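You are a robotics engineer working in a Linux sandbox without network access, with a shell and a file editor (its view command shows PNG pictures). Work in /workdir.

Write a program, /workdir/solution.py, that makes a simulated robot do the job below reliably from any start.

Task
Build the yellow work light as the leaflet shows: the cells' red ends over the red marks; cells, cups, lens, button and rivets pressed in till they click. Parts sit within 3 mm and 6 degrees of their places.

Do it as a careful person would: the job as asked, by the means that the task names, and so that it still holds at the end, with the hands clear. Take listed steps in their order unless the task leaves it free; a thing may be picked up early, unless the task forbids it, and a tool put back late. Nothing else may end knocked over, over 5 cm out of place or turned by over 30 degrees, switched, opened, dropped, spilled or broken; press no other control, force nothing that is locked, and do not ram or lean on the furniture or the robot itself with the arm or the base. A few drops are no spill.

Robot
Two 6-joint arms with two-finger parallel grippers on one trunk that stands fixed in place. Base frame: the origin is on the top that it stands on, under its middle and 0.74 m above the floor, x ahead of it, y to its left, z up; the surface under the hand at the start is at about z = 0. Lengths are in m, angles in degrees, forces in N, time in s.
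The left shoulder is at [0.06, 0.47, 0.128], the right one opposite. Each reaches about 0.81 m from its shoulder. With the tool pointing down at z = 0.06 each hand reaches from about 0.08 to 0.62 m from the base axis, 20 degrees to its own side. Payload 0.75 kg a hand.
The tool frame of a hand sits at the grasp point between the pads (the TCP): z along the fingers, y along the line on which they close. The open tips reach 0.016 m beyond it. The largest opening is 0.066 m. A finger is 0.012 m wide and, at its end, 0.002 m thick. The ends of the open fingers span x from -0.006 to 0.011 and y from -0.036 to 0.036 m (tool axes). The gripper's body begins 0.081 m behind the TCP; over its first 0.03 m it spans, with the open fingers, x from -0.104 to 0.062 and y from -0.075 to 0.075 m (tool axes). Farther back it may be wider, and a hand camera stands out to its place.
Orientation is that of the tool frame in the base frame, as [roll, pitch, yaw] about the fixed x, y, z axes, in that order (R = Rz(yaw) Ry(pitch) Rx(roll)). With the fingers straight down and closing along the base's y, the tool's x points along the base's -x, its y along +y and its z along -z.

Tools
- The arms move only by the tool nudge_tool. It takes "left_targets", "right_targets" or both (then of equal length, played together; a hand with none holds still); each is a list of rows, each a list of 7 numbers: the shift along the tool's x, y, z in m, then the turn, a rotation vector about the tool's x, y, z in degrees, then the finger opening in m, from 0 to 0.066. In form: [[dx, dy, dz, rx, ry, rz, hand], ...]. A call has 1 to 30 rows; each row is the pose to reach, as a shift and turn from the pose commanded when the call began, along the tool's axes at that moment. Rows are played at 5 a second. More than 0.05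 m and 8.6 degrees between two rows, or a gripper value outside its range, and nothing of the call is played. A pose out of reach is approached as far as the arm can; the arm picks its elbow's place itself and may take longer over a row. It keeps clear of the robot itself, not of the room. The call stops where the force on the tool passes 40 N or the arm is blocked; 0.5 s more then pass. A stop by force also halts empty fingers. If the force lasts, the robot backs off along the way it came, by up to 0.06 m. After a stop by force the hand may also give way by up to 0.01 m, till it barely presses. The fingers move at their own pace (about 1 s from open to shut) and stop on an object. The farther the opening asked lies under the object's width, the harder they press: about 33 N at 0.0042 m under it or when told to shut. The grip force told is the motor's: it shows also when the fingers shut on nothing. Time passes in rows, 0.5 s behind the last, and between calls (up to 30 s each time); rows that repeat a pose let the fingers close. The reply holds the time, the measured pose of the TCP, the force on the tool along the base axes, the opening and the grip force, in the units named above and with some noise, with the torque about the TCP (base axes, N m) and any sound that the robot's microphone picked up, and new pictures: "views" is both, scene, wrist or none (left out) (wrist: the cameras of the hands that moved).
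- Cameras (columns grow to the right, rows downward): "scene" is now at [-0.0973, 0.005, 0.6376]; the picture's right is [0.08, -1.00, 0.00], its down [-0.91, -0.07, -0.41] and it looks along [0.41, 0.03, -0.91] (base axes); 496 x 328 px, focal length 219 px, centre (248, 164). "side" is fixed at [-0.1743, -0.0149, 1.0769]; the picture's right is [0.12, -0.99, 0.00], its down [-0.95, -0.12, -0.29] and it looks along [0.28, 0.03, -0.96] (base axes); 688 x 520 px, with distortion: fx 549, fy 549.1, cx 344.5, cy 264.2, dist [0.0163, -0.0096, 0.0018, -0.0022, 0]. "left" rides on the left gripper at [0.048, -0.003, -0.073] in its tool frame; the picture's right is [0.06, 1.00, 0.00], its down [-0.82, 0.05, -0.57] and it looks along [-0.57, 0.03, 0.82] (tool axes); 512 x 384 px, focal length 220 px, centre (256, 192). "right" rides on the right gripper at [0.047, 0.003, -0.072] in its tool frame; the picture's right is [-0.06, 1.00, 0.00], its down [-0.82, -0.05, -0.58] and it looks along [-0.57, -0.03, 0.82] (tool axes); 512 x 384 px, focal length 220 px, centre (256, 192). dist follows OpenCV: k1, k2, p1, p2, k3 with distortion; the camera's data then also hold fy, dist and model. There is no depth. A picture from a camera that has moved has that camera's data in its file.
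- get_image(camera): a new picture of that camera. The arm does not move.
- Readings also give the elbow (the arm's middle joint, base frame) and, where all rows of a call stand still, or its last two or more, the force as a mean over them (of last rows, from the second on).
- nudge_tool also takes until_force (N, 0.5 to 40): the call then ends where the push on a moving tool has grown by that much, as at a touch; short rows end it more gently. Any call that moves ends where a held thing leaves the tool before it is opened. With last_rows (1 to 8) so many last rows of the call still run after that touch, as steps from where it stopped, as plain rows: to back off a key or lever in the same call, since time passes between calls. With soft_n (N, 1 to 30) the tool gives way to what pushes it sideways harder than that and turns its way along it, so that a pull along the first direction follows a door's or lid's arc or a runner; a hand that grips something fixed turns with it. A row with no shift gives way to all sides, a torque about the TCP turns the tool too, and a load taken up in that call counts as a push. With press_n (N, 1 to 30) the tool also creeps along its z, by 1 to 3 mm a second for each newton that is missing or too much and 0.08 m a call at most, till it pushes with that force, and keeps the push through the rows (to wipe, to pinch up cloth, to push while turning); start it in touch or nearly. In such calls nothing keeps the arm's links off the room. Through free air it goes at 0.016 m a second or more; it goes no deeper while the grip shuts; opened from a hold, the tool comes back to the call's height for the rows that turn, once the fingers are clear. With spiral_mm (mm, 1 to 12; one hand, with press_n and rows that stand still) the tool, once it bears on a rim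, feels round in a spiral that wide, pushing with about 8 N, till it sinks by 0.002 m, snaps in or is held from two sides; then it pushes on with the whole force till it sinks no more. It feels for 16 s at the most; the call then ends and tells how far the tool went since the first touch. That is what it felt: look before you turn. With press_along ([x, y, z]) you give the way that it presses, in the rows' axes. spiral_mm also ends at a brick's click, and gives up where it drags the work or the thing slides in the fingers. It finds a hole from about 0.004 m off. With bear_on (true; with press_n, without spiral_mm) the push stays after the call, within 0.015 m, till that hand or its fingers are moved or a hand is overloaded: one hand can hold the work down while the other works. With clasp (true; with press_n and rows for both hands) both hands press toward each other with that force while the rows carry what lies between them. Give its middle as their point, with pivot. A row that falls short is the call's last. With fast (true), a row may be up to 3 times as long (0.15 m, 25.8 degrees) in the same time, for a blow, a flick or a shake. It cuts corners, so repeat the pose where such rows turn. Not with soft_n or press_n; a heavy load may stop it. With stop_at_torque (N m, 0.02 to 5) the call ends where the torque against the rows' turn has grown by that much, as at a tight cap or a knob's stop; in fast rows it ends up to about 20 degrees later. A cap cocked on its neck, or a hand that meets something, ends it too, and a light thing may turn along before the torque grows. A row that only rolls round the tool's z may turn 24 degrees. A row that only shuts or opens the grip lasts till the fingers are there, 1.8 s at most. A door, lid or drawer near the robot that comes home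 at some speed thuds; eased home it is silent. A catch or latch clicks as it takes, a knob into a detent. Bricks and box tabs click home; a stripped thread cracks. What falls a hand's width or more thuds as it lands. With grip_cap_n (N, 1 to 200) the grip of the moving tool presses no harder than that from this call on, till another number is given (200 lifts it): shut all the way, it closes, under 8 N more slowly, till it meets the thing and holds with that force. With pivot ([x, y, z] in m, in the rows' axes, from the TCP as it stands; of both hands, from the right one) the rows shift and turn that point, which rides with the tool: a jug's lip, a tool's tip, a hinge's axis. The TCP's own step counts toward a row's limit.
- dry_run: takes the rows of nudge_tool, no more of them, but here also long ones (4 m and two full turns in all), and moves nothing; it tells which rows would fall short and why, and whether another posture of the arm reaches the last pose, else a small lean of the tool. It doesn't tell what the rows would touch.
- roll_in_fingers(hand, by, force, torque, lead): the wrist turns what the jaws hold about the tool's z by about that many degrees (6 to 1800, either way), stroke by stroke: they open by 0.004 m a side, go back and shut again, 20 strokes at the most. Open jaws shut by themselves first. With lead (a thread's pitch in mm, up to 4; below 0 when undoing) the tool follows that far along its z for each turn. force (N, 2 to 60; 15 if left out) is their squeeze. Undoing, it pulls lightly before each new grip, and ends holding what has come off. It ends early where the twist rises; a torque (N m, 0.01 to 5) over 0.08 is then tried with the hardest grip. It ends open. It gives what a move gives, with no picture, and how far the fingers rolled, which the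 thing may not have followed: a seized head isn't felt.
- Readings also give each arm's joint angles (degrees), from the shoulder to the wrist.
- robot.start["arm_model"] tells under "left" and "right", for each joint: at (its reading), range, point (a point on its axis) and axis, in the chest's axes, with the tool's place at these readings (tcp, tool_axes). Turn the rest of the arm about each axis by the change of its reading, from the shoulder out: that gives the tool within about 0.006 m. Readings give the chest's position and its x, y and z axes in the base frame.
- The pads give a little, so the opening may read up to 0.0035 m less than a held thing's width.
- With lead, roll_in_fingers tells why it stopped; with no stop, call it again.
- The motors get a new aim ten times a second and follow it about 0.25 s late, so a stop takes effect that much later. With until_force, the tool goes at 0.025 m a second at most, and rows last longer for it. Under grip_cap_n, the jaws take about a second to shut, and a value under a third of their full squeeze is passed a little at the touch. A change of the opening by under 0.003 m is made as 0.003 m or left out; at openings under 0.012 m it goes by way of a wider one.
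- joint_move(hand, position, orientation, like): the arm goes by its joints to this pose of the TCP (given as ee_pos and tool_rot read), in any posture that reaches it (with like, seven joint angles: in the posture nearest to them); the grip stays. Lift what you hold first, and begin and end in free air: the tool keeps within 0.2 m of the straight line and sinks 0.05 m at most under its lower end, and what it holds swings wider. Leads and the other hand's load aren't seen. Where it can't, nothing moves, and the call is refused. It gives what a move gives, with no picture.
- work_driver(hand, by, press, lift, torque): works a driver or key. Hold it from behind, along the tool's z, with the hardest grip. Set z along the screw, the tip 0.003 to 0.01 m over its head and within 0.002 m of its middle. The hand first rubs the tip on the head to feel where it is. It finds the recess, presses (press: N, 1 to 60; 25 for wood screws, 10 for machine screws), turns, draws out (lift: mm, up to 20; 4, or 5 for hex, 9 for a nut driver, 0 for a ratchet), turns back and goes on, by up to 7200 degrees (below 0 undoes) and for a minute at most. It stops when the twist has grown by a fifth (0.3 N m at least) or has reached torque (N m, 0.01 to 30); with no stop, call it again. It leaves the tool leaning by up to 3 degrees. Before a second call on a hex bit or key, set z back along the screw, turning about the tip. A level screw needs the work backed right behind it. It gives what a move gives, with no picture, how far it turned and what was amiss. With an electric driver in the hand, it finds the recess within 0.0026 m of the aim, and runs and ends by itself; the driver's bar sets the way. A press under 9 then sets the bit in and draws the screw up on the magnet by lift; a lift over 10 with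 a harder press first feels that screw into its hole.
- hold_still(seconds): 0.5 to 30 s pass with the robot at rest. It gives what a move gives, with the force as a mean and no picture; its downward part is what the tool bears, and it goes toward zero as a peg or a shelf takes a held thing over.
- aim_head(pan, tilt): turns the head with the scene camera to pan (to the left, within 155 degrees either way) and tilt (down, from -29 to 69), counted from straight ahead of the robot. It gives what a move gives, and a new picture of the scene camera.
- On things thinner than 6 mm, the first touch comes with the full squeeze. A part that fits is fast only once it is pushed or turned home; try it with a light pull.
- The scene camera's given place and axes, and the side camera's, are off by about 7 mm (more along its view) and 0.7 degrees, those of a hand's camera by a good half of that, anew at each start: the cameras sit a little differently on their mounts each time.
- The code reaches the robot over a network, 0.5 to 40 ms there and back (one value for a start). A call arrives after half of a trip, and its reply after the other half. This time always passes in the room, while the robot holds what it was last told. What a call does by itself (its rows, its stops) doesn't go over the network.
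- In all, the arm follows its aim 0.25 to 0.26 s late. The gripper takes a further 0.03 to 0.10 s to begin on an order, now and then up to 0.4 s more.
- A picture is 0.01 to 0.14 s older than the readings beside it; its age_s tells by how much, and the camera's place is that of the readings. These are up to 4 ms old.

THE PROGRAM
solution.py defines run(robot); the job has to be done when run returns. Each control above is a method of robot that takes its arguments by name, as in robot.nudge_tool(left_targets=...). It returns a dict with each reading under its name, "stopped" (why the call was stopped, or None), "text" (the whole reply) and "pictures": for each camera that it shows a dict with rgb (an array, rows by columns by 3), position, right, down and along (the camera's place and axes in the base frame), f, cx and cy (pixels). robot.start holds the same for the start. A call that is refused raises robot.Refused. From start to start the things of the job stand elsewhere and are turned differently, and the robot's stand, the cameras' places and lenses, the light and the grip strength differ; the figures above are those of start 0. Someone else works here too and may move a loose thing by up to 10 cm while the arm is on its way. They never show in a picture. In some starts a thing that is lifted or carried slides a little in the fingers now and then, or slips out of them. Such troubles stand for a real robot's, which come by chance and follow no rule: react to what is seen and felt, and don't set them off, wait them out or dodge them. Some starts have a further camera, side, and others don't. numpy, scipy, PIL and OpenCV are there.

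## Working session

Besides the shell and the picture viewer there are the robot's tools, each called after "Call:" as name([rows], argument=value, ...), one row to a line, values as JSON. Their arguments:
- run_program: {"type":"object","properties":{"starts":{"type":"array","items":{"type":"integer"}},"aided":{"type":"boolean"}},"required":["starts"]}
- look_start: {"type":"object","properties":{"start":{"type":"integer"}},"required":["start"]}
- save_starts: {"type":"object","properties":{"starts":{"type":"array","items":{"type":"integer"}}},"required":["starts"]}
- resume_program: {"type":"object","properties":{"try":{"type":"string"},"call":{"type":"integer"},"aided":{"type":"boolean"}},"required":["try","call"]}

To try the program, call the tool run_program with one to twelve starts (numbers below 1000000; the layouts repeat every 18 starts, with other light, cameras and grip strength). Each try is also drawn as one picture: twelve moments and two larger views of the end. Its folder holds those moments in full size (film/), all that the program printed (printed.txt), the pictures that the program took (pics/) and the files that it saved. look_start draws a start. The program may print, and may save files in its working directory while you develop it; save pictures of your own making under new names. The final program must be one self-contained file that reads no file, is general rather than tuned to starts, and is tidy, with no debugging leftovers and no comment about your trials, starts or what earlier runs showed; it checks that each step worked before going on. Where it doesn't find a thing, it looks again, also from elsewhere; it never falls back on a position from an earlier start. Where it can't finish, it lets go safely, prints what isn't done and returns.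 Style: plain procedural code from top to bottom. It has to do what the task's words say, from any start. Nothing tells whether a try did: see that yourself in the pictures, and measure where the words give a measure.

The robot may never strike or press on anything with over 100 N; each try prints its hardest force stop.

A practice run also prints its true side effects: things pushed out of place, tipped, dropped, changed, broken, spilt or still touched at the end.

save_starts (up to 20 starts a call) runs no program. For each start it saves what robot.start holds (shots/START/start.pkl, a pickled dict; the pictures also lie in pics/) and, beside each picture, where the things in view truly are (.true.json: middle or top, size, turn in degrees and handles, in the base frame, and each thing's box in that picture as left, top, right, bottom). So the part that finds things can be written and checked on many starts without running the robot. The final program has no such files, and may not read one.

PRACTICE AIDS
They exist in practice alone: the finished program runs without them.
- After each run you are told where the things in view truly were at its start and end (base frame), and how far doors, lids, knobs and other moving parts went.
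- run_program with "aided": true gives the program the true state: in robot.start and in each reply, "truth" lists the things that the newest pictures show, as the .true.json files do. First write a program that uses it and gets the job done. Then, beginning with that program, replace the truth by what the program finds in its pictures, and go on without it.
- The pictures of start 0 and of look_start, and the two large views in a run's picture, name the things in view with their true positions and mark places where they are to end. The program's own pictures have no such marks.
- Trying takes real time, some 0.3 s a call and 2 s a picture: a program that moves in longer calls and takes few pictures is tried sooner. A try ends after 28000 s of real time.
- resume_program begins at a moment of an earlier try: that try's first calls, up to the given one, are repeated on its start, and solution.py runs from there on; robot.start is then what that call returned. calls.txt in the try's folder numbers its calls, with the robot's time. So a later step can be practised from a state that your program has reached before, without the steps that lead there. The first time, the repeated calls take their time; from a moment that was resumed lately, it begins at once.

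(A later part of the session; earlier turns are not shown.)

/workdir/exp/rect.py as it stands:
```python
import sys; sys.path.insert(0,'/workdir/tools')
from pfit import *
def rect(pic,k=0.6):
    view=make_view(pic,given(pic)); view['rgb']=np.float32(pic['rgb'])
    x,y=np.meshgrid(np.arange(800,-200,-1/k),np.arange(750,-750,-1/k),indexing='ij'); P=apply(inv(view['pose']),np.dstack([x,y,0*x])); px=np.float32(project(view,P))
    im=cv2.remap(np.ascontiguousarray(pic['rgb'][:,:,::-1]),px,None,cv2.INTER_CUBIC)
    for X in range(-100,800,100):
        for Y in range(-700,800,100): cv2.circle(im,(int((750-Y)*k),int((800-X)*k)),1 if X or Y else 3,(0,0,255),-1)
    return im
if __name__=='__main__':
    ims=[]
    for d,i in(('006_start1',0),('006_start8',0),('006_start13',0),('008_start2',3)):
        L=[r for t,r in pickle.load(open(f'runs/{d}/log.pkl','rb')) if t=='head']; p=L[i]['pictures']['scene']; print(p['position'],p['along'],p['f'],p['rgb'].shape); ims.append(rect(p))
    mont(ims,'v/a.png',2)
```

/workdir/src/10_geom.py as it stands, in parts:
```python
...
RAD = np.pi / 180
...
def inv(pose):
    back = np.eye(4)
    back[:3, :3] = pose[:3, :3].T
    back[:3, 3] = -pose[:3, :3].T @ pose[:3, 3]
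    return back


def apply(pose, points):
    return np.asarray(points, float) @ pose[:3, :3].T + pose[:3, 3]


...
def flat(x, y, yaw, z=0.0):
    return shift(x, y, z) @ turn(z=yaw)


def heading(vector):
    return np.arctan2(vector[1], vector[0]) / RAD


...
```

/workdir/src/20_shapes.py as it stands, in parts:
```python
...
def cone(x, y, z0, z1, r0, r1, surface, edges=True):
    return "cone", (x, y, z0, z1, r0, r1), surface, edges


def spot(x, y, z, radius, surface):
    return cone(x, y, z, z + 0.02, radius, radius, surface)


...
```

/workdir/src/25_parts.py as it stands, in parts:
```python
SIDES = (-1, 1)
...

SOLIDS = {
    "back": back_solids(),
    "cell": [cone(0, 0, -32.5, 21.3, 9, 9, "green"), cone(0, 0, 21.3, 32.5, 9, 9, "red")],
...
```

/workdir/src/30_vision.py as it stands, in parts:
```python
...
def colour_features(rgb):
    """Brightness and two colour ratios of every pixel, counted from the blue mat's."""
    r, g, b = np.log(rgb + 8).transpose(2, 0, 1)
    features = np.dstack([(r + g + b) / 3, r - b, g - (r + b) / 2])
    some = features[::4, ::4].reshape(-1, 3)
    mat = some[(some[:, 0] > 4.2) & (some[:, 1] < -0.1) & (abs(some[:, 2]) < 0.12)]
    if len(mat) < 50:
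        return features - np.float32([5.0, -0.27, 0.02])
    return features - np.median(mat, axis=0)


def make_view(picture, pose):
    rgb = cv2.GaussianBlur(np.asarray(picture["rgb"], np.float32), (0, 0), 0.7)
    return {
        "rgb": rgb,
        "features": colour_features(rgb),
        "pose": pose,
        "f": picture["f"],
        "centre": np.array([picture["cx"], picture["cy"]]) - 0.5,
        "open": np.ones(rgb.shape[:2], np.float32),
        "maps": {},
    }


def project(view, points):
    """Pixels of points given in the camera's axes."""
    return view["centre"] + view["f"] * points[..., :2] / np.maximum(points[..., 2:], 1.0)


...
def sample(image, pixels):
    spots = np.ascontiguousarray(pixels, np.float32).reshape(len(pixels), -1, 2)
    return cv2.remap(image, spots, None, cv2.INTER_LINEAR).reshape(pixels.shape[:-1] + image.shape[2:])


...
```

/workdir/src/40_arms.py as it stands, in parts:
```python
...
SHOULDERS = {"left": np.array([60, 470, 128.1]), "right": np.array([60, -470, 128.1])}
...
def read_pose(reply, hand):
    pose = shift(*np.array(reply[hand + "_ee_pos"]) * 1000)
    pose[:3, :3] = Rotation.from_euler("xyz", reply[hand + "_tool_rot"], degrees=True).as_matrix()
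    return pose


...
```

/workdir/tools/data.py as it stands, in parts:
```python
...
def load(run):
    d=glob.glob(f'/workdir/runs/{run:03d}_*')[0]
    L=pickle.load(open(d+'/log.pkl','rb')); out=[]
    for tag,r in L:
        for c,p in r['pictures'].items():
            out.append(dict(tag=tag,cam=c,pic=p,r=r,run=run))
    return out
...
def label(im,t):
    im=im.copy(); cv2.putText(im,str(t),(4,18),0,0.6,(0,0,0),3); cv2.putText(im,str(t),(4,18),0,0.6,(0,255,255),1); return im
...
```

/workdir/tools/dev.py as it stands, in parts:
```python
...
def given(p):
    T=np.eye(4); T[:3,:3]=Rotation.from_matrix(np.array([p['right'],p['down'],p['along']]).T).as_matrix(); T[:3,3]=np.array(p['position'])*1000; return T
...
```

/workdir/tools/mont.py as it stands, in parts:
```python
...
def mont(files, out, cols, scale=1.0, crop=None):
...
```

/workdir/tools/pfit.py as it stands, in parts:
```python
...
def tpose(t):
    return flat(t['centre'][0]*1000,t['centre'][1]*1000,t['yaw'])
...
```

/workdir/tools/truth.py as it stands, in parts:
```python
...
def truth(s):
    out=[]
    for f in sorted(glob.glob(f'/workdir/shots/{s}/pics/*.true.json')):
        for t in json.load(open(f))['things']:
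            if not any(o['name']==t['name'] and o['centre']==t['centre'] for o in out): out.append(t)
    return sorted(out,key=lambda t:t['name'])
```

```bash
cd /workdir && python3 - <<'E'
s=open('src/25_parts.py').read()
s=s.replace('''SOLIDS = {
''','''def stand_solids():
    solids = [box(-90, 90, -40, 40, 0, 6, "grey")]
    for side in SIDES:
        for x in (30, 70):
            solids += [cone(x, 21.3 * side, 6, 21, 7.3, 7.3, "grey"), spot(x, 21.3 * side, 21, 2.8, "hole")]
        solids += [box(x - 1.5, x + 1.5, 22.5 * side, 25.5 * side, 6, 11, "grey", False) for x in (-80.5, -58, -30.5, -8)]
    return solids


SOLIDS = {
    "stand": stand_solids(),
''')
open('src/25_parts.py','w').write(s)
E
cat > src/50_survey.py <<'E'
# ---------------------------------------------------------------------------------------------
# Searching the whole table
# ---------------------------------------------------------------------------------------------

CELL, MAP_HEIGHT = 2.0, 8.0
MAP = np.stack(np.meshgrid(np.arange(-90, 690, CELL), np.arange(-600, 620, CELL), [MAP_HEIGHT], indexing="ij"), -1)[:, :, 0]

# What to look for, from large to small: length, width, the height at which it shows, and the
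# least match that counts.
FOOTPRINTS = {
    "back": (210, 60, 10, 0.4), "front": (214, 70, 17, 0.35), "stand": (180, 80, 6, 0.4), "strip": (144, 48, 8, 0.4),
    "lens": (142, 37, 8, 0.3), "cell": (65, 18, 9, 0.3), "button": (17, 17, 9, 0.2), "switch": (36, 36, 6, 0.15),
    "cup": (31, 31, 11, 0.2), "rivet": (13, 13, 6, 0.12),
}


def ramp(values, low, high):
    return np.clip((values - low) / (high - low), 0, 1)


def hide(view, points):
    """Leaves out of a picture what lies within the outline of these points."""
    local = apply(inv(view["pose"]), points)
    if local[:, 2].min() > 20:
        cv2.fillConvexPoly(view["open"], cv2.convexHull(np.int32(np.clip(project(view, local), -5000, 5000))), 0)


def table_maps(view):
    """The table as seen from straight above: where it is in sight, and how much each spot looks like each thing."""
    local = apply(inv(view["pose"]), MAP)
    pixels = project(view, local)
    seen = np.float32((local[..., 2] > 50) & (local[..., 2] < 5 * view["f"]) & (sample(view["open"], pixels) > 0.99))
    features = sample(view["features"], pixels)
    for spread in (0.09, 0.05):
        mat = seen * np.exp(-((features / np.float32([4 * spread, spread, spread])) ** 2).sum(axis=2))
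        features -= cv2.blur(features * mat[..., None], (51, 51)) / (cv2.blur(mat, (51, 51))[..., None] + 0.01)
    bright, warm, green = features.transpose(2, 0, 1)
    coloured = np.maximum(ramp(warm, 0.35, 0.6), ramp(abs(green), 0.08, 0.18))
    other = np.maximum(np.maximum(ramp(warm, 0.025, 0.09), ramp(abs(bright - 0.05), 0.15, 0.4)), coloured)
    plain = other * (1 - coloured)
    square = np.ones((11, 11))
    maps = {
        "leaflet": other,
        "back": ramp(warm, 0.4, 0.7),
        "front": ramp(-bright, 0.35, 0.6),
        "stand": plain * ramp(-bright, -0.2, -0.05) * ramp(bright, -0.7, -0.5),
        "strip": plain * ramp(bright, -0.3, -0.1),
        "lens": plain * ramp(bright, -0.1, 0.02),
        "cell": np.maximum(ramp(green, 0.08, 0.2) * ramp(bright, -0.7, -0.5), ramp(warm, 0.4, 0.7) * ramp(-green, 0.05, 0.15)),
        "button": ramp(warm, 0.35, 1.0),
        "switch": np.maximum(ramp(green, 0.05, 0.15), ramp(-bright, 0.3, 0.6)),
        "cup": plain * ramp(cv2.morphologyEx(bright, cv2.MORPH_GRADIENT, square), 0.1, 0.5),
        "rivet": (1 - coloured) * ramp(warm, 0.0, 0.08) * ramp(cv2.morphologyEx(bright, cv2.MORPH_TOPHAT, square), 0.03, 0.3) * ramp(bright, -0.05, 0.15),
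    }
    return seen, {kind: np.float32(image) for kind, image in maps.items()}


def patch(along, across, length, width):
    """Which spots lie on a footprint: a round one if it is as long as wide."""
    if length == width:
        return np.float32(np.hypot(along, across) <= length / 2)
    return np.float32((abs(along) <= length / 2) & (abs(across) <= width / 2))


def best_match(image, kernels):
    """The best place on the map for any of these kernels, which are keyed by their heading."""
    best = (-np.inf, None, None)
    for yaw, kernel in kernels.items():
        scores = cv2.filter2D(image, -1, kernel, borderType=cv2.BORDER_CONSTANT)
        if scores.max() > best[0]:
            best = (scores.max(), MAP.reshape(-1, 3)[scores.argmax()], yaw)
    return best


def kernel_axes(size, yaw):
    x, y = np.meshgrid(*[np.arange(-(size // 4), size // 4 + 1) * CELL] * 2, indexing="ij")
    return x * np.cos(yaw * RAD) + y * np.sin(yaw * RAD), y * np.cos(yaw * RAD) - x * np.sin(yaw * RAD)


def on_level(view, point, height):
    """The point of that height which the camera sees in line with this one."""
    eye = view["pose"][:3, 3]
    return eye + (point - eye) * (height - eye[2]) / (point[2] - eye[2])


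def find_leaflet(view):
    """The middle of the leaflet's foot, with x pointing away from the robot."""
    seen, maps = table_maps(view)
    kernels = {}
    for yaw in np.arange(-15, 15.1, 1.5):
        along, across = kernel_axes(500, yaw)
        sheet, before = patch(along - 6, across, 12, 420), patch(along + 6, across, 12, 420)
        beside = patch(along - 6, abs(across) - 226, 12, 26)
        kernels[yaw] = sheet / sheet.sum() - 0.6 * before / before.sum() - 0.6 * beside / beside.sum()
    score, point, yaw = best_match(maps["leaflet"] * seen + 1 - seen, kernels)
    return flat(*on_level(view, point, 0)[:2], yaw) if score > 0.45 else None


def find_things(view, wanted):
    """The kinds and rough poses of up to so many things of each kind."""
    seen, maps = table_maps(view)
    free, stand, found = seen.copy(), np.zeros_like(seen), []
    for kind, (length, width, height, least) in FOOTPRINTS.items():
        kernels = {}
        for yaw in range(0, 180, 6) if length > width else (0,):
            along, across = kernel_axes(length + 40, yaw)
            inside = patch(along, across, length, width)
            ring = patch(along, across, length + 20, width + 20) - patch(along, across, length + 4, width + 4)
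            kernels[yaw] = inside / inside.sum() - 0.7 * ring / ring.sum()
        for _ in range(wanted.get(kind, 0)):
            usable = free if kind in ("cell", "button", "switch", "rivet") else free * (1 - stand)
            score, point, yaw = best_match(maps[kind] * usable, kernels)
            if score < least:
                break
            found.append((kind, flat(*on_level(view, point, height)[:2], yaw), score))
            along, across, _ = apply(inv(flat(*point[:2], yaw)), MAP).transpose(2, 0, 1)
            cover = patch(along, across, length + 12, width + 12)
            stand, free = (cover, free) if kind == "stand" else (stand, free * (1 - cover))
    return found
E
cat > exp/f_survey.py <<'E'
import sys; sys.path.insert(0,'/workdir/exp'); sys.path.insert(0,'/workdir/tools')
from rect import *
exec(open('src/40_arms.py').read()); exec(open('src/50_survey.py').read())
NAMES={'back':'light back','front':'light front','strip':'strip','lens':'lens','cell':'cell','button':'button','switch':'switch','cup':'cup','rivet':'rivet'}
WANT=dict(back=1,front=1,stand=1,strip=1,lens=1,cell=2,button=1,switch=1,cup=4,rivet=4)
def cube(c,r): return np.array([[i,j,k] for i in(-1,1) for j in(-1,1) for k in(-1,1)])*r+c
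def one(d,k,show):
    L=pickle.load(open(d+'/log.pkl','rb')); r=L[k][1]; p=r['pictures']['scene']; view=make_view(p,given(p)); t0=time.time()
    leaf=find_leaflet(view)
    if leaf is not None:
        hide(view,apply(leaf,[[-3,-214,0],[-3,214,0],[150,214,270],[150,-214,270],[195,214,0],[195,-214,0]]))
        hide(view,apply(leaf,[[185,-750,0],[185,750,0],[400,750,0],[400,-750,0]]))
    hide(view,np.vstack([cube([0,0,0],[45,48,1]),cube([0,0,300],[25,25,1])]))
    for h in SHOULDERS:
        S=SHOULDERS[h]; a=np.arange(12)*30*RAD; E=np.array(r[h+'_elbow'])*1000; T=read_pose(r,h); W=apply(T,[0,0,-200])
        hide(view,np.vstack([np.c_[S[0]+108*np.cos(a),S[1]+108*np.sin(a),0*a+z] for z in(0,20)]+[cube(S,50),cube(S-[120,0,90],45)]))
        hide(view,np.vstack([cube(S,40),cube(E,40)])); hide(view,np.vstack([cube(W,40),cube(E,40)])); hide(view,apply(T,cube([-20,0,-90],[85,80,110])))
    found=find_things(view,WANT); dt=time.time()-t0
    tr=truth(int(d.split('start')[1])%18); errs=[]; txt=''
    for kind,pose,sc in found:
        if kind=='stand': errs.append((kind,sc,None)); continue
        c=np.array([t['centre'][:2] for t in tr if NAMES[kind] in t['name']])*1000; e=pose[:2,3]-c; e=e[np.linalg.norm(e,axis=1).argmin()]; errs.append((kind,sc,e))
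    bias=np.median([e for _,_,e in errs if e is not None],0)
    bad=[f'{k}:{s:.2f}:{np.linalg.norm(e-bias):.0f}' for k,s,e in errs if e is not None and np.linalg.norm(e-bias)>11]
    miss={k:n-sum(f[0]==k for f in found) for k,n in WANT.items() if n!=sum(f[0]==k for f in found)}
    print(d[-3:],k,'bias',bias.round(),'bad',bad,'miss',miss,'min',' '.join(f"{k[:3]}{min([s for kk,s,e in errs if kk==k] or [0]):.2f}" for k in WANT),'leaf',None if leaf is None else np.r_[leaf[:2,3]-bias,heading(leaf[:,0])].round(),f'{dt:.1f}s')
    im=rect(dict(p,rgb=np.uint8(p['rgb']*(0.6+0.4*view['open'][...,None]))),0.42)[:380]
    for kind,pose,sc in found:
        l,w=FOOTPRINTS[kind][:2]; P=apply(pose,[[l/2,w/2,0],[-l/2,w/2,0],[-l/2,-w/2,0],[l/2,-w/2,0]]); q=np.int32(np.c_[750-P[:,1],800-P[:,0]]*.42); cv2.polylines(im,[q],True,(0,0,255),1); cv2.putText(im,kind[:2],tuple(map(int,q.max(0))),0,0.4,(0,0,0),1)
    return label(im,d[-3:])
if __name__=='__main__':
    ims=[one(d,k,0) for d in sorted(glob.glob(sys.argv[1] if len(sys.argv)>1 else 'runs/01[01]_*')) for k in(map(int,sys.argv[2].split(',')) if len(sys.argv)>2 else (1,))]
    mont(ims[:9],'v/a.png',3)
    if ims[9:]: mont(ims[9:18],'v/b.png',3)
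E
python3 exp/f_survey.py
```

```text
t18 1 bias [-11.   1.] bad ['switch:0.65:268', 'rivet:0.85:11'] miss {} min bac0.94 fro0.76 sta0.92 str0.88 len0.94 cel0.86 but0.70 swi0.65 cup0.83 riv0.66 leaf [495. -37.  -2.] 2.6s
t19 1 bias [-13.  -9.] bad [] miss {} min bac0.89 fro0.65 sta0.88 str0.86 len0.91 cel0.80 but0.70 swi0.73 cup0.84 riv0.72 leaf [539. -64.   2.] 2.4s
t20 1 bias [-9. -3.] bad ['cell:0.86:830'] miss {} min bac0.90 fro0.65 sta0.92 str0.91 len0.93 cel0.86 but0.80 swi0.78 cup0.88 riv0.72 leaf [545. 173.  -2.] 2.3s
t21 1 bias [-0. -5.] bad ['strip:0.88:348', 'lens:0.73:344'] miss {} min bac0.89 fro0.55 sta0.82 str0.88 len0.73 cel0.82 but0.78 swi0.76 cup0.82 riv0.70 leaf [553.  17.   0.] 2.3s
t22 1 bias [-13.  -6.] bad [] miss {} min bac0.92 fro0.74 sta0.87 str0.91 len0.94 cel0.74 but0.76 swi0.69 cup0.80 riv0.63 leaf [474. 184.  -4.] 2.4s
t23 1 bias [-16.   8.] bad ['strip:0.76:255', 'lens:0.66:256', 'switch:0.62:12'] miss {} min bac0.90 fro0.69 sta0.94 str0.76 len0.66 cel0.83 but0.83 swi0.62 cup0.90 riv0.63 leaf [479.  22.   2.] 2.5s
t24 1 bias [23. -3.] bad ['back:0.62:19', 'front:0.56:22', 'strip:0.85:340', 'lens:0.85:238', 'button:0.47:591', 'switch:0.78:15', 'cup:0.86:11', 'cup:0.84:12', 'cup:0.66:212', 'rivet:0.89:201', 'rivet:0.90:202', 'rivet:0.89:12'] miss {'cell': 2} min bac0.62 fro0.56 sta0.87 str0.85 len0.85 cel0.00 but0.47 swi0.78 cup0.66 riv0.89 leaf [-112.  418.   -2.] 2.1s
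t25 1 bias [-14.   0.] bad ['rivet:0.23:12'] miss {} min bac0.96 fro0.71 sta0.87 str0.90 len0.91 cel0.80 but0.71 swi0.76 cup0.84 riv0.23 leaf [487.  99.   0.] 2.4s
t26 1 bias [12. -5.] bad ['strip:0.84:1116'] miss {} min bac0.89 fro0.57 sta0.86 str0.84 len0.85 cel0.72 but0.65 swi0.77 cup0.68 riv0.54 leaf [550. -54.   2.] 2.3s
t27 1 bias [19. -3.] bad ['front:0.67:15', 'switch:0.76:787', 'cup:0.89:13', 'rivet:0.22:562'] miss {} min bac0.92 fro0.67 sta0.77 str0.88 len0.91 cel0.86 but0.84 swi0.76 cup0.84 riv0.22 leaf [452. -15.   0.] 2.3s
t28 1 bias [ 6. 17.] bad ['back:0.79:22', 'front:0.68:27', 'strip:0.73:429', 'lens:0.74:449', 'button:0.75:18', 'switch:0.77:352', 'cup:0.68:257', 'cup:0.67:125', 'cup:0.72:109', 'cup:0.70:89', 'rivet:0.71:309', 'rivet:0.66:470', 'rivet:0.65:20', 'rivet:0.64:239'] miss {'cell': 2} min bac0.79 fro0.68 sta0.65 str0.73 len0.74 cel0.00 but0.75 swi0.77 cup0.67 riv0.64 leaf [-96. 398.  -2.] 2.0s
t29 1 bias [-6.  5.] bad ['strip:0.91:965', 'switch:0.73:14', 'rivet:0.37:283'] miss {} min bac0.93 fro0.72 sta0.86 str0.91 len0.92 cel0.81 but0.81 swi0.73 cup0.76 riv0.37 leaf [540. -86.  -2.] 2.4s
t30 1 bias [17. -8.] bad ['front:0.75:15', 'cup:0.75:186', 'rivet:0.70:663', 'rivet:0.65:651'] miss {} min bac0.85 fro0.75 sta0.86 str0.84 len0.94 cel0.78 but0.62 swi0.72 cup0.75 riv0.65 leaf [545. 100.  -2.] 2.4s
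t31 1 bias [-4.  4.] bad ['switch:0.64:174', 'cup:0.91:12', 'rivet:0.80:14'] miss {} min bac0.92 fro0.73 sta0.82 str0.91 len0.96 cel0.85 but0.88 swi0.64 cup0.88 riv0.75 leaf [445.  73.  -2.] 2.4s
t32 1 bias [7. 5.] bad ['front:0.74:12', 'cell:0.84:15', 'cup:0.86:12', 'rivet:0.89:16', 'rivet:0.70:14'] miss {} min bac0.89 fro0.74 sta0.76 str0.86 len0.94 cel0.84 but0.65 swi0.69 cup0.79 riv0.60 leaf [496.   1.   0.] 2.4s
t33 1 bias [6. 1.] bad ['switch:0.66:165'] miss {} min bac0.91 fro0.66 sta0.88 str0.89 len0.92 cel0.82 but0.78 swi0.66 cup0.83 riv0.70 leaf [435. -41.  -2.] 2.4s
t34 1 bias [-6.  9.] bad ['strip:0.77:326', 'lens:0.76:325'] miss {} min bac0.93 fro0.67 sta0.81 str0.77 len0.76 cel0.86 but0.80 swi0.74 cup0.86 riv0.85 leaf [489.  -1.   0.] 2.4s
t35 1 bias [-4. -6.] bad ['cup:0.75:217', 'cup:0.77:196'] miss {} min bac0.92 fro0.68 sta0.93 str0.89 len0.93 cel0.82 but0.75 swi0.76 cup0.75 riv0.71 leaf [491.  -2.   2.] 2.7s
```

View /workdir/v/a.png

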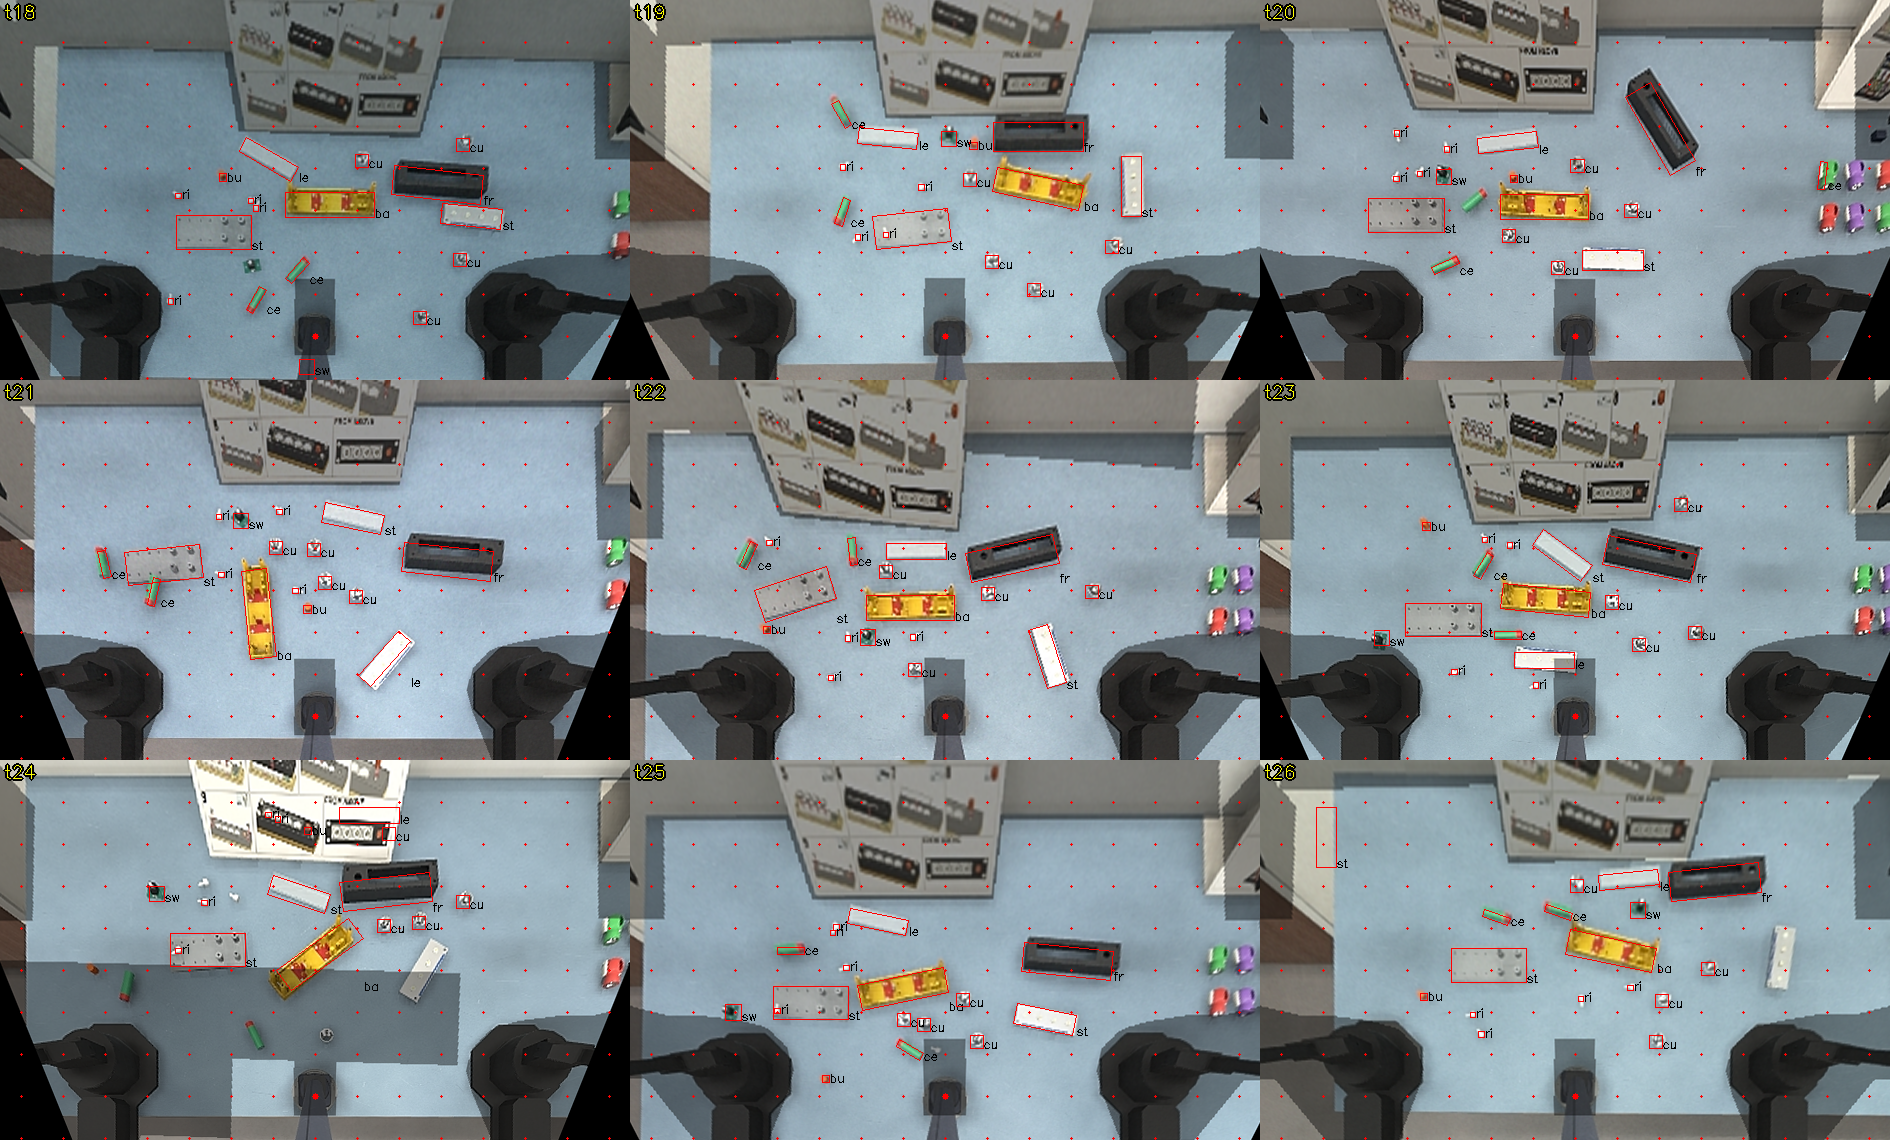

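```bash
cd /workdir && python3 - <<'E'
s=open('src/50_survey.py').read()
s=s.replace('np.arange(-600, 620, CELL)','np.arange(-560, 620, CELL)')
s=s.replace('''    seen = np.float32((local[..., 2] > 50) & (local[..., 2] < 5 * view["f"]) & (sample(view["open"], pixels) > 0.99))
    features = sample(view["features"], pixels)
''','''    sight = np.float32((local[..., 2] > 50) & (local[..., 2] < 5.5 * view["f"]) & (sample(view["open"], pixels) > 0.99))
    features = sample(view["features"], pixels)
''')
s=s.replace("mat = seen * np.exp","mat = sight * np.exp")
s=s.replace('''    square = np.ones((11, 11))
''','''    square = np.ones((11, 11))
    seen = np.zeros_like(sight)
    bare = cv2.findNonZero(cv2.morphologyEx(np.uint8(sight * (other < 0.5)), cv2.MORPH_OPEN, square))
    if bare is not None:
        cv2.fillConvexPoly(seen, cv2.convexHull(bare), 1)
    seen = cv2.erode(seen, np.ones((5, 5))) * sight
''')
s=s.replace('''        "leaflet": other,
''','''        "leaflet": other * sight, "mat": (1 - other) * sight, "w": warm, "b": bright,
''')
s=s.replace('''def best_match(image, kernels):
    """The best place on the map for any of these kernels, which are keyed by their heading."""
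    best = (-np.inf, None, None)
    for yaw, kernel in kernels.items():
        scores = cv2.filter2D(image, -1, kernel, borderType=cv2.BORDER_CONSTANT)
''','''def best_match(images, kernels):
    """The best place on the map for one kernel to each image; the kernels are keyed by their heading."""
    best = (-np.inf, None, None)
    for yaw, pair in kernels.items():
        scores = sum(cv2.filter2D(image, -1, kernel, borderType=cv2.BORDER_CONSTANT) for image, kernel in zip(images, pair))
''')
s=s.replace('''        kernels[yaw] = sheet / sheet.sum() - 0.6 * before / before.sum() - 0.6 * beside / beside.sum()
    score, point, yaw = best_match(maps["leaflet"] * seen + 1 - seen, kernels)
    return flat(*on_level(view, point, 0)[:2], yaw) if score > 0.45 else None''','''        kernels[yaw] = (sheet / sheet.sum(), 0.7 * before / before.sum() + 0.3 * beside / beside.sum())
    score, point, yaw = best_match((maps["leaflet"], maps["mat"]), kernels)
    print(round(score,2),end=' ')
    return flat(*on_level(view, point, 0)[:2], yaw) if score > 1.5 else None''')
s=s.replace("kernels[yaw] = inside / inside.sum() - 0.7 * ring / ring.sum()","kernels[yaw] = (inside / inside.sum(), -0.7 * ring / ring.sum())")
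s=s.replace("best_match(maps[kind] * usable, kernels)","best_match((maps[kind] * usable, np.maximum(maps[kind] * usable, 0.4 * (1 - seen))), kernels)")
s=s.replace("    seen, maps = table_maps(view)\n    kernels","    _, maps = table_maps(view)\n    kernels")
open('src/50_survey.py','w').write(s)
s=open('exp/f_survey.py').read()
s=s.replace("cube([0,0,0],[45,48,1]),cube([0,0,300],[25,25,1])","cube([0,0,5],[55,55,5]),cube([-150,0,400],[25,25,1])")
s=s.replace("hide(view,np.vstack([cube(S,40),cube(E,40)]))","hide(view,np.vstack([cube(S,30),cube(E,30)]))").replace("cube(S,50)","cube(S,35)")
s=s.replace("    im=rect(dict","""    _,M=table_maps(view)
    for nm in('strip','lens'):
        t=[t for t in tr if nm in t['name']][0]; B=tpose(t); B[:2,3]+=bias; a,c,_=apply(inv(B),MAP).transpose(2,0,1); m=patch(a,c,120,20)>0; print('    ',nm,np.median(M['w'][m]).round(2),np.median(M['b'][m]).round(2),end='')
    print()
    im=rect(dict""")
open('exp/f_survey.py','w').write(s)
E
python3 exp/f_survey.py | sed 's/min bac.*leaf/leaf/'
```

```text
1.85 t18 1 bias [-9.  1.] bad ['strip:0.88:11', 'cup:0.85:12'] miss {} leaf [492. -37.  -2.] 4.7s
     strip 0.22 0.4     lens 0.14 0.2
1.63 t19 1 bias [-15.  -8.] bad [] miss {} leaf [541. -65.   2.] 4.6s
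     strip 0.24 0.28     lens 0.13 0.21
1.85 t20 1 bias [-9. -3.] bad [] miss {} leaf [545. 175.  -2.] 4.6s
     strip 0.2 0.38     lens 0.14 0.21
1.83 t21 1 bias [-0. -5.] bad ['strip:0.88:348', 'lens:0.73:344'] miss {} leaf [553.  17.   0.] 4.6s
     strip 0.19 0.29     lens 0.16 0.2
1.85 t22 1 bias [-13.  -6.] bad [] miss {} leaf [474. 184.  -4.] 4.9s
     strip 0.17 0.37     lens 0.14 0.25
1.89 t23 1 bias [-16.   8.] bad ['switch:0.53:12'] miss {} leaf [479.  20.   2.] 4.9s
     strip 0.21 0.35     lens 0.14 0.23
1.58 t24 1 bias [10.  1.] bad [] miss {} leaf [548.  37.  -2.] 4.8s
     strip 0.23 0.29     lens 0.15 0.22
1.83 t25 1 bias [-14.  -0.] bad [] miss {} leaf [487. 100.   0.] 4.8s
     strip 0.21 0.33     lens 0.13 0.23
1.73 t26 1 bias [11. -5.] bad [] miss {} leaf [551. -49.   0.] 4.7s
     strip 0.23 0.3     lens 0.11 0.24
1.81 t27 1 bias [18. -3.] bad ['front:0.68:14', 'cell:0.86:11', 'switch:0.72:782', 'cup:0.89:14'] miss {} leaf [453. -15.   0.] 4.8s
     strip 0.22 0.35     lens 0.15 0.22
1.1 t28 1 bias [148.  17.] bad ['strip:0.57:426', 'lens:0.57:510', 'button:0.44:349', 'switch:0.66:605', 'cup:0.71:429', 'cup:0.70:153', 'cup:0.59:229', 'cup:0.56:52', 'rivet:0.58:102', 'rivet:0.65:122', 'rivet:0.64:142', 'rivet:0.53:202'] miss {'back': 1, 'front': 1, 'cell': 2} leaf None 4.2s
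     strip 0.1 0.03     lens 0.66 -0.17
1.86 t29 1 bias [-7.  5.] bad ['switch:0.73:13'] miss {} leaf [541. -84.  -2.] 5.0s
     strip 0.21 0.34     lens 0.13 0.2
1.86 t30 1 bias [16. -8.] bad ['front:0.75:15', 'cup:0.75:187'] miss {} leaf [546. 100.  -2.] 5.0s
     strip 0.22 0.26     lens 0.13 0.26
1.83 t31 1 bias [-3.  4.] bad ['cup:0.91:12', 'rivet:0.80:13'] miss {} leaf [444.  71.  -2.] 5.1s
     strip 0.22 0.33     lens 0.15 0.21
1.81 t32 1 bias [7. 5.] bad ['front:0.74:13', 'cell:0.84:14', 'cup:0.86:13', 'rivet:0.89:15', 'rivet:0.70:13'] miss {} leaf [496.   1.   0.] 5.2s
     strip 0.12 0.3     lens 0.14 0.17
1.84 t33 1 bias [6. 1.] bad [] miss {} leaf [435. -41.  -2.] 5.0s
     strip 0.17 0.35     lens 0.13 0.23
1.83 t34 1 bias [-6.  9.] bad [] miss {} leaf [489.  -1.   0.] 5.0s
     strip 0.19 0.41     lens 0.12 0.27
1.8 t35 1 bias [-4. -6.] bad ['cup:0.75:217', 'cup:0.77:196'] miss {} leaf [491.   0.   2.] 5.1s
     strip 0.22 0.4     lens 0.14 0.23
```

```bash
cd /workdir && python3 - <<'E'
s=open('src/30_vision.py').read()
old=s[s.index("    some = features[::4"):s.index("def make_view")]
new='''    some = features[::4, ::4].reshape(-1, 3)
    light = some[(some[:, 0] > np.percentile(some[:, 0], 90) - 0.9) & (abs(some[:, 2]) < 0.15)]
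    some = light if len(light) > 50 else some
    mat = np.percentile(some, 8, axis=0)
    for _ in range(3):
        mat = np.median(some[np.argsort(abs(some[:, 1] - mat[1]))[:max(20, (abs(some[:, 1] - mat[1]) < 0.07).sum())]], axis=0)
    return features - mat


'''
s=s.replace(old,new); open('src/30_vision.py','w').write(s)
s=open('src/50_survey.py').read()
s=s.replace('"strip": plain * ramp(bright, -0.3, -0.1),','"strip": plain * ramp(bright + warm, -0.1, 0.7),')
s=s.replace('''    print(round(score,2),end=' ')
''','').replace("score > 1.5","score > 1.35").replace(', "w": warm, "b": bright,',',')
open('src/50_survey.py','w').write(s)
s=open('exp/f_survey.py').read()
a=s.index("    _,M=table_maps"); b=s.index("    im=rect(dict"); s=s[:a]+s[b:]
s=s.replace(">11]",">17]")
open('exp/f_survey.py','w').write(s)
E
python3 exp/f_survey.py | sed 's/leaf.*//'
```

```text
t18 1 bias [-9.  1.] bad [] miss {} min bac0.94 fro0.77 sta0.92 str0.72 len0.94 cel0.86 but0.70 swi0.65 cup0.83 riv0.66 
t19 1 bias [-15.  -8.] bad [] miss {} min bac0.89 fro0.65 sta0.88 str0.63 len0.91 cel0.80 but0.70 swi0.73 cup0.84 riv0.72 
t20 1 bias [-9. -3.] bad [] miss {} min bac0.90 fro0.65 sta0.92 str0.70 len0.93 cel0.82 but0.80 swi0.78 cup0.88 riv0.72 
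t21 1 bias [-0. -5.] bad [] miss {} min bac0.89 fro0.55 sta0.82 str0.62 len0.92 cel0.82 but0.78 swi0.76 cup0.82 riv0.70 
t22 1 bias [-12.  -6.] bad [] miss {} min bac0.92 fro0.74 sta0.87 str0.65 len0.94 cel0.74 but0.76 swi0.69 cup0.80 riv0.62 
t23 1 bias [-16.   8.] bad [] miss {} min bac0.90 fro0.69 sta0.94 str0.69 len0.95 cel0.83 but0.83 swi0.53 cup0.90 riv0.63 
t24 1 bias [10.  1.] bad [] miss {} min bac0.86 fro0.56 sta0.82 str0.67 len0.92 cel0.85 but0.82 swi0.78 cup0.84 riv0.70 
t25 1 bias [-14.  -0.] bad [] miss {} min bac0.96 fro0.71 sta0.87 str0.67 len0.91 cel0.80 but0.71 swi0.74 cup0.84 riv0.72 
t26 1 bias [11. -5.] bad [] miss {} min bac0.89 fro0.56 sta0.86 str0.62 len0.85 cel0.72 but0.65 swi0.77 cup0.68 riv0.54 
t27 1 bias [18. -3.] bad ['switch:0.72:782'] miss {} min bac0.92 fro0.68 sta0.77 str0.71 len0.91 cel0.86 but0.84 swi0.72 cup0.84 riv0.75 
t28 1 bias [-1. -2.] bad [] miss {} min bac0.88 fro0.66 sta0.89 str0.66 len0.91 cel0.85 but0.60 swi0.69 cup0.70 riv0.74 
t29 1 bias [-7.  5.] bad [] miss {} min bac0.93 fro0.71 sta0.86 str0.66 len0.92 cel0.81 but0.81 swi0.73 cup0.76 riv0.71 
t30 1 bias [15. -8.] bad ['cup:0.75:187'] miss {} min bac0.85 fro0.75 sta0.86 str0.61 len0.94 cel0.78 but0.62 swi0.72 cup0.75 riv0.56 
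t31 1 bias [-3.  4.] bad [] miss {} min bac0.96 fro0.73 sta0.81 str0.69 len0.96 cel0.85 but0.88 swi0.61 cup0.86 riv0.75 
t32 1 bias [7. 5.] bad [] miss {} min bac0.93 fro0.74 sta0.76 str0.56 len0.94 cel0.84 but0.64 swi0.69 cup0.79 riv0.60 
t33 1 bias [6. 1.] bad [] miss {} min bac0.91 fro0.65 sta0.88 str0.64 len0.92 cel0.82 but0.78 swi0.60 cup0.83 riv0.70 
t34 1 bias [-6.  9.] bad [] miss {} min bac0.93 fro0.67 sta0.81 str0.71 len0.91 cel0.86 but0.80 swi0.74 cup0.86 riv0.85 
t35 1 bias [-4. -6.] bad ['cup:0.75:216', 'cup:0.77:196'] miss {} min bac0.92 fro0.69 sta0.93 str0.75 len0.93 cel0.82 but0.75 swi0.76 cup0.75 riv0.71 
```

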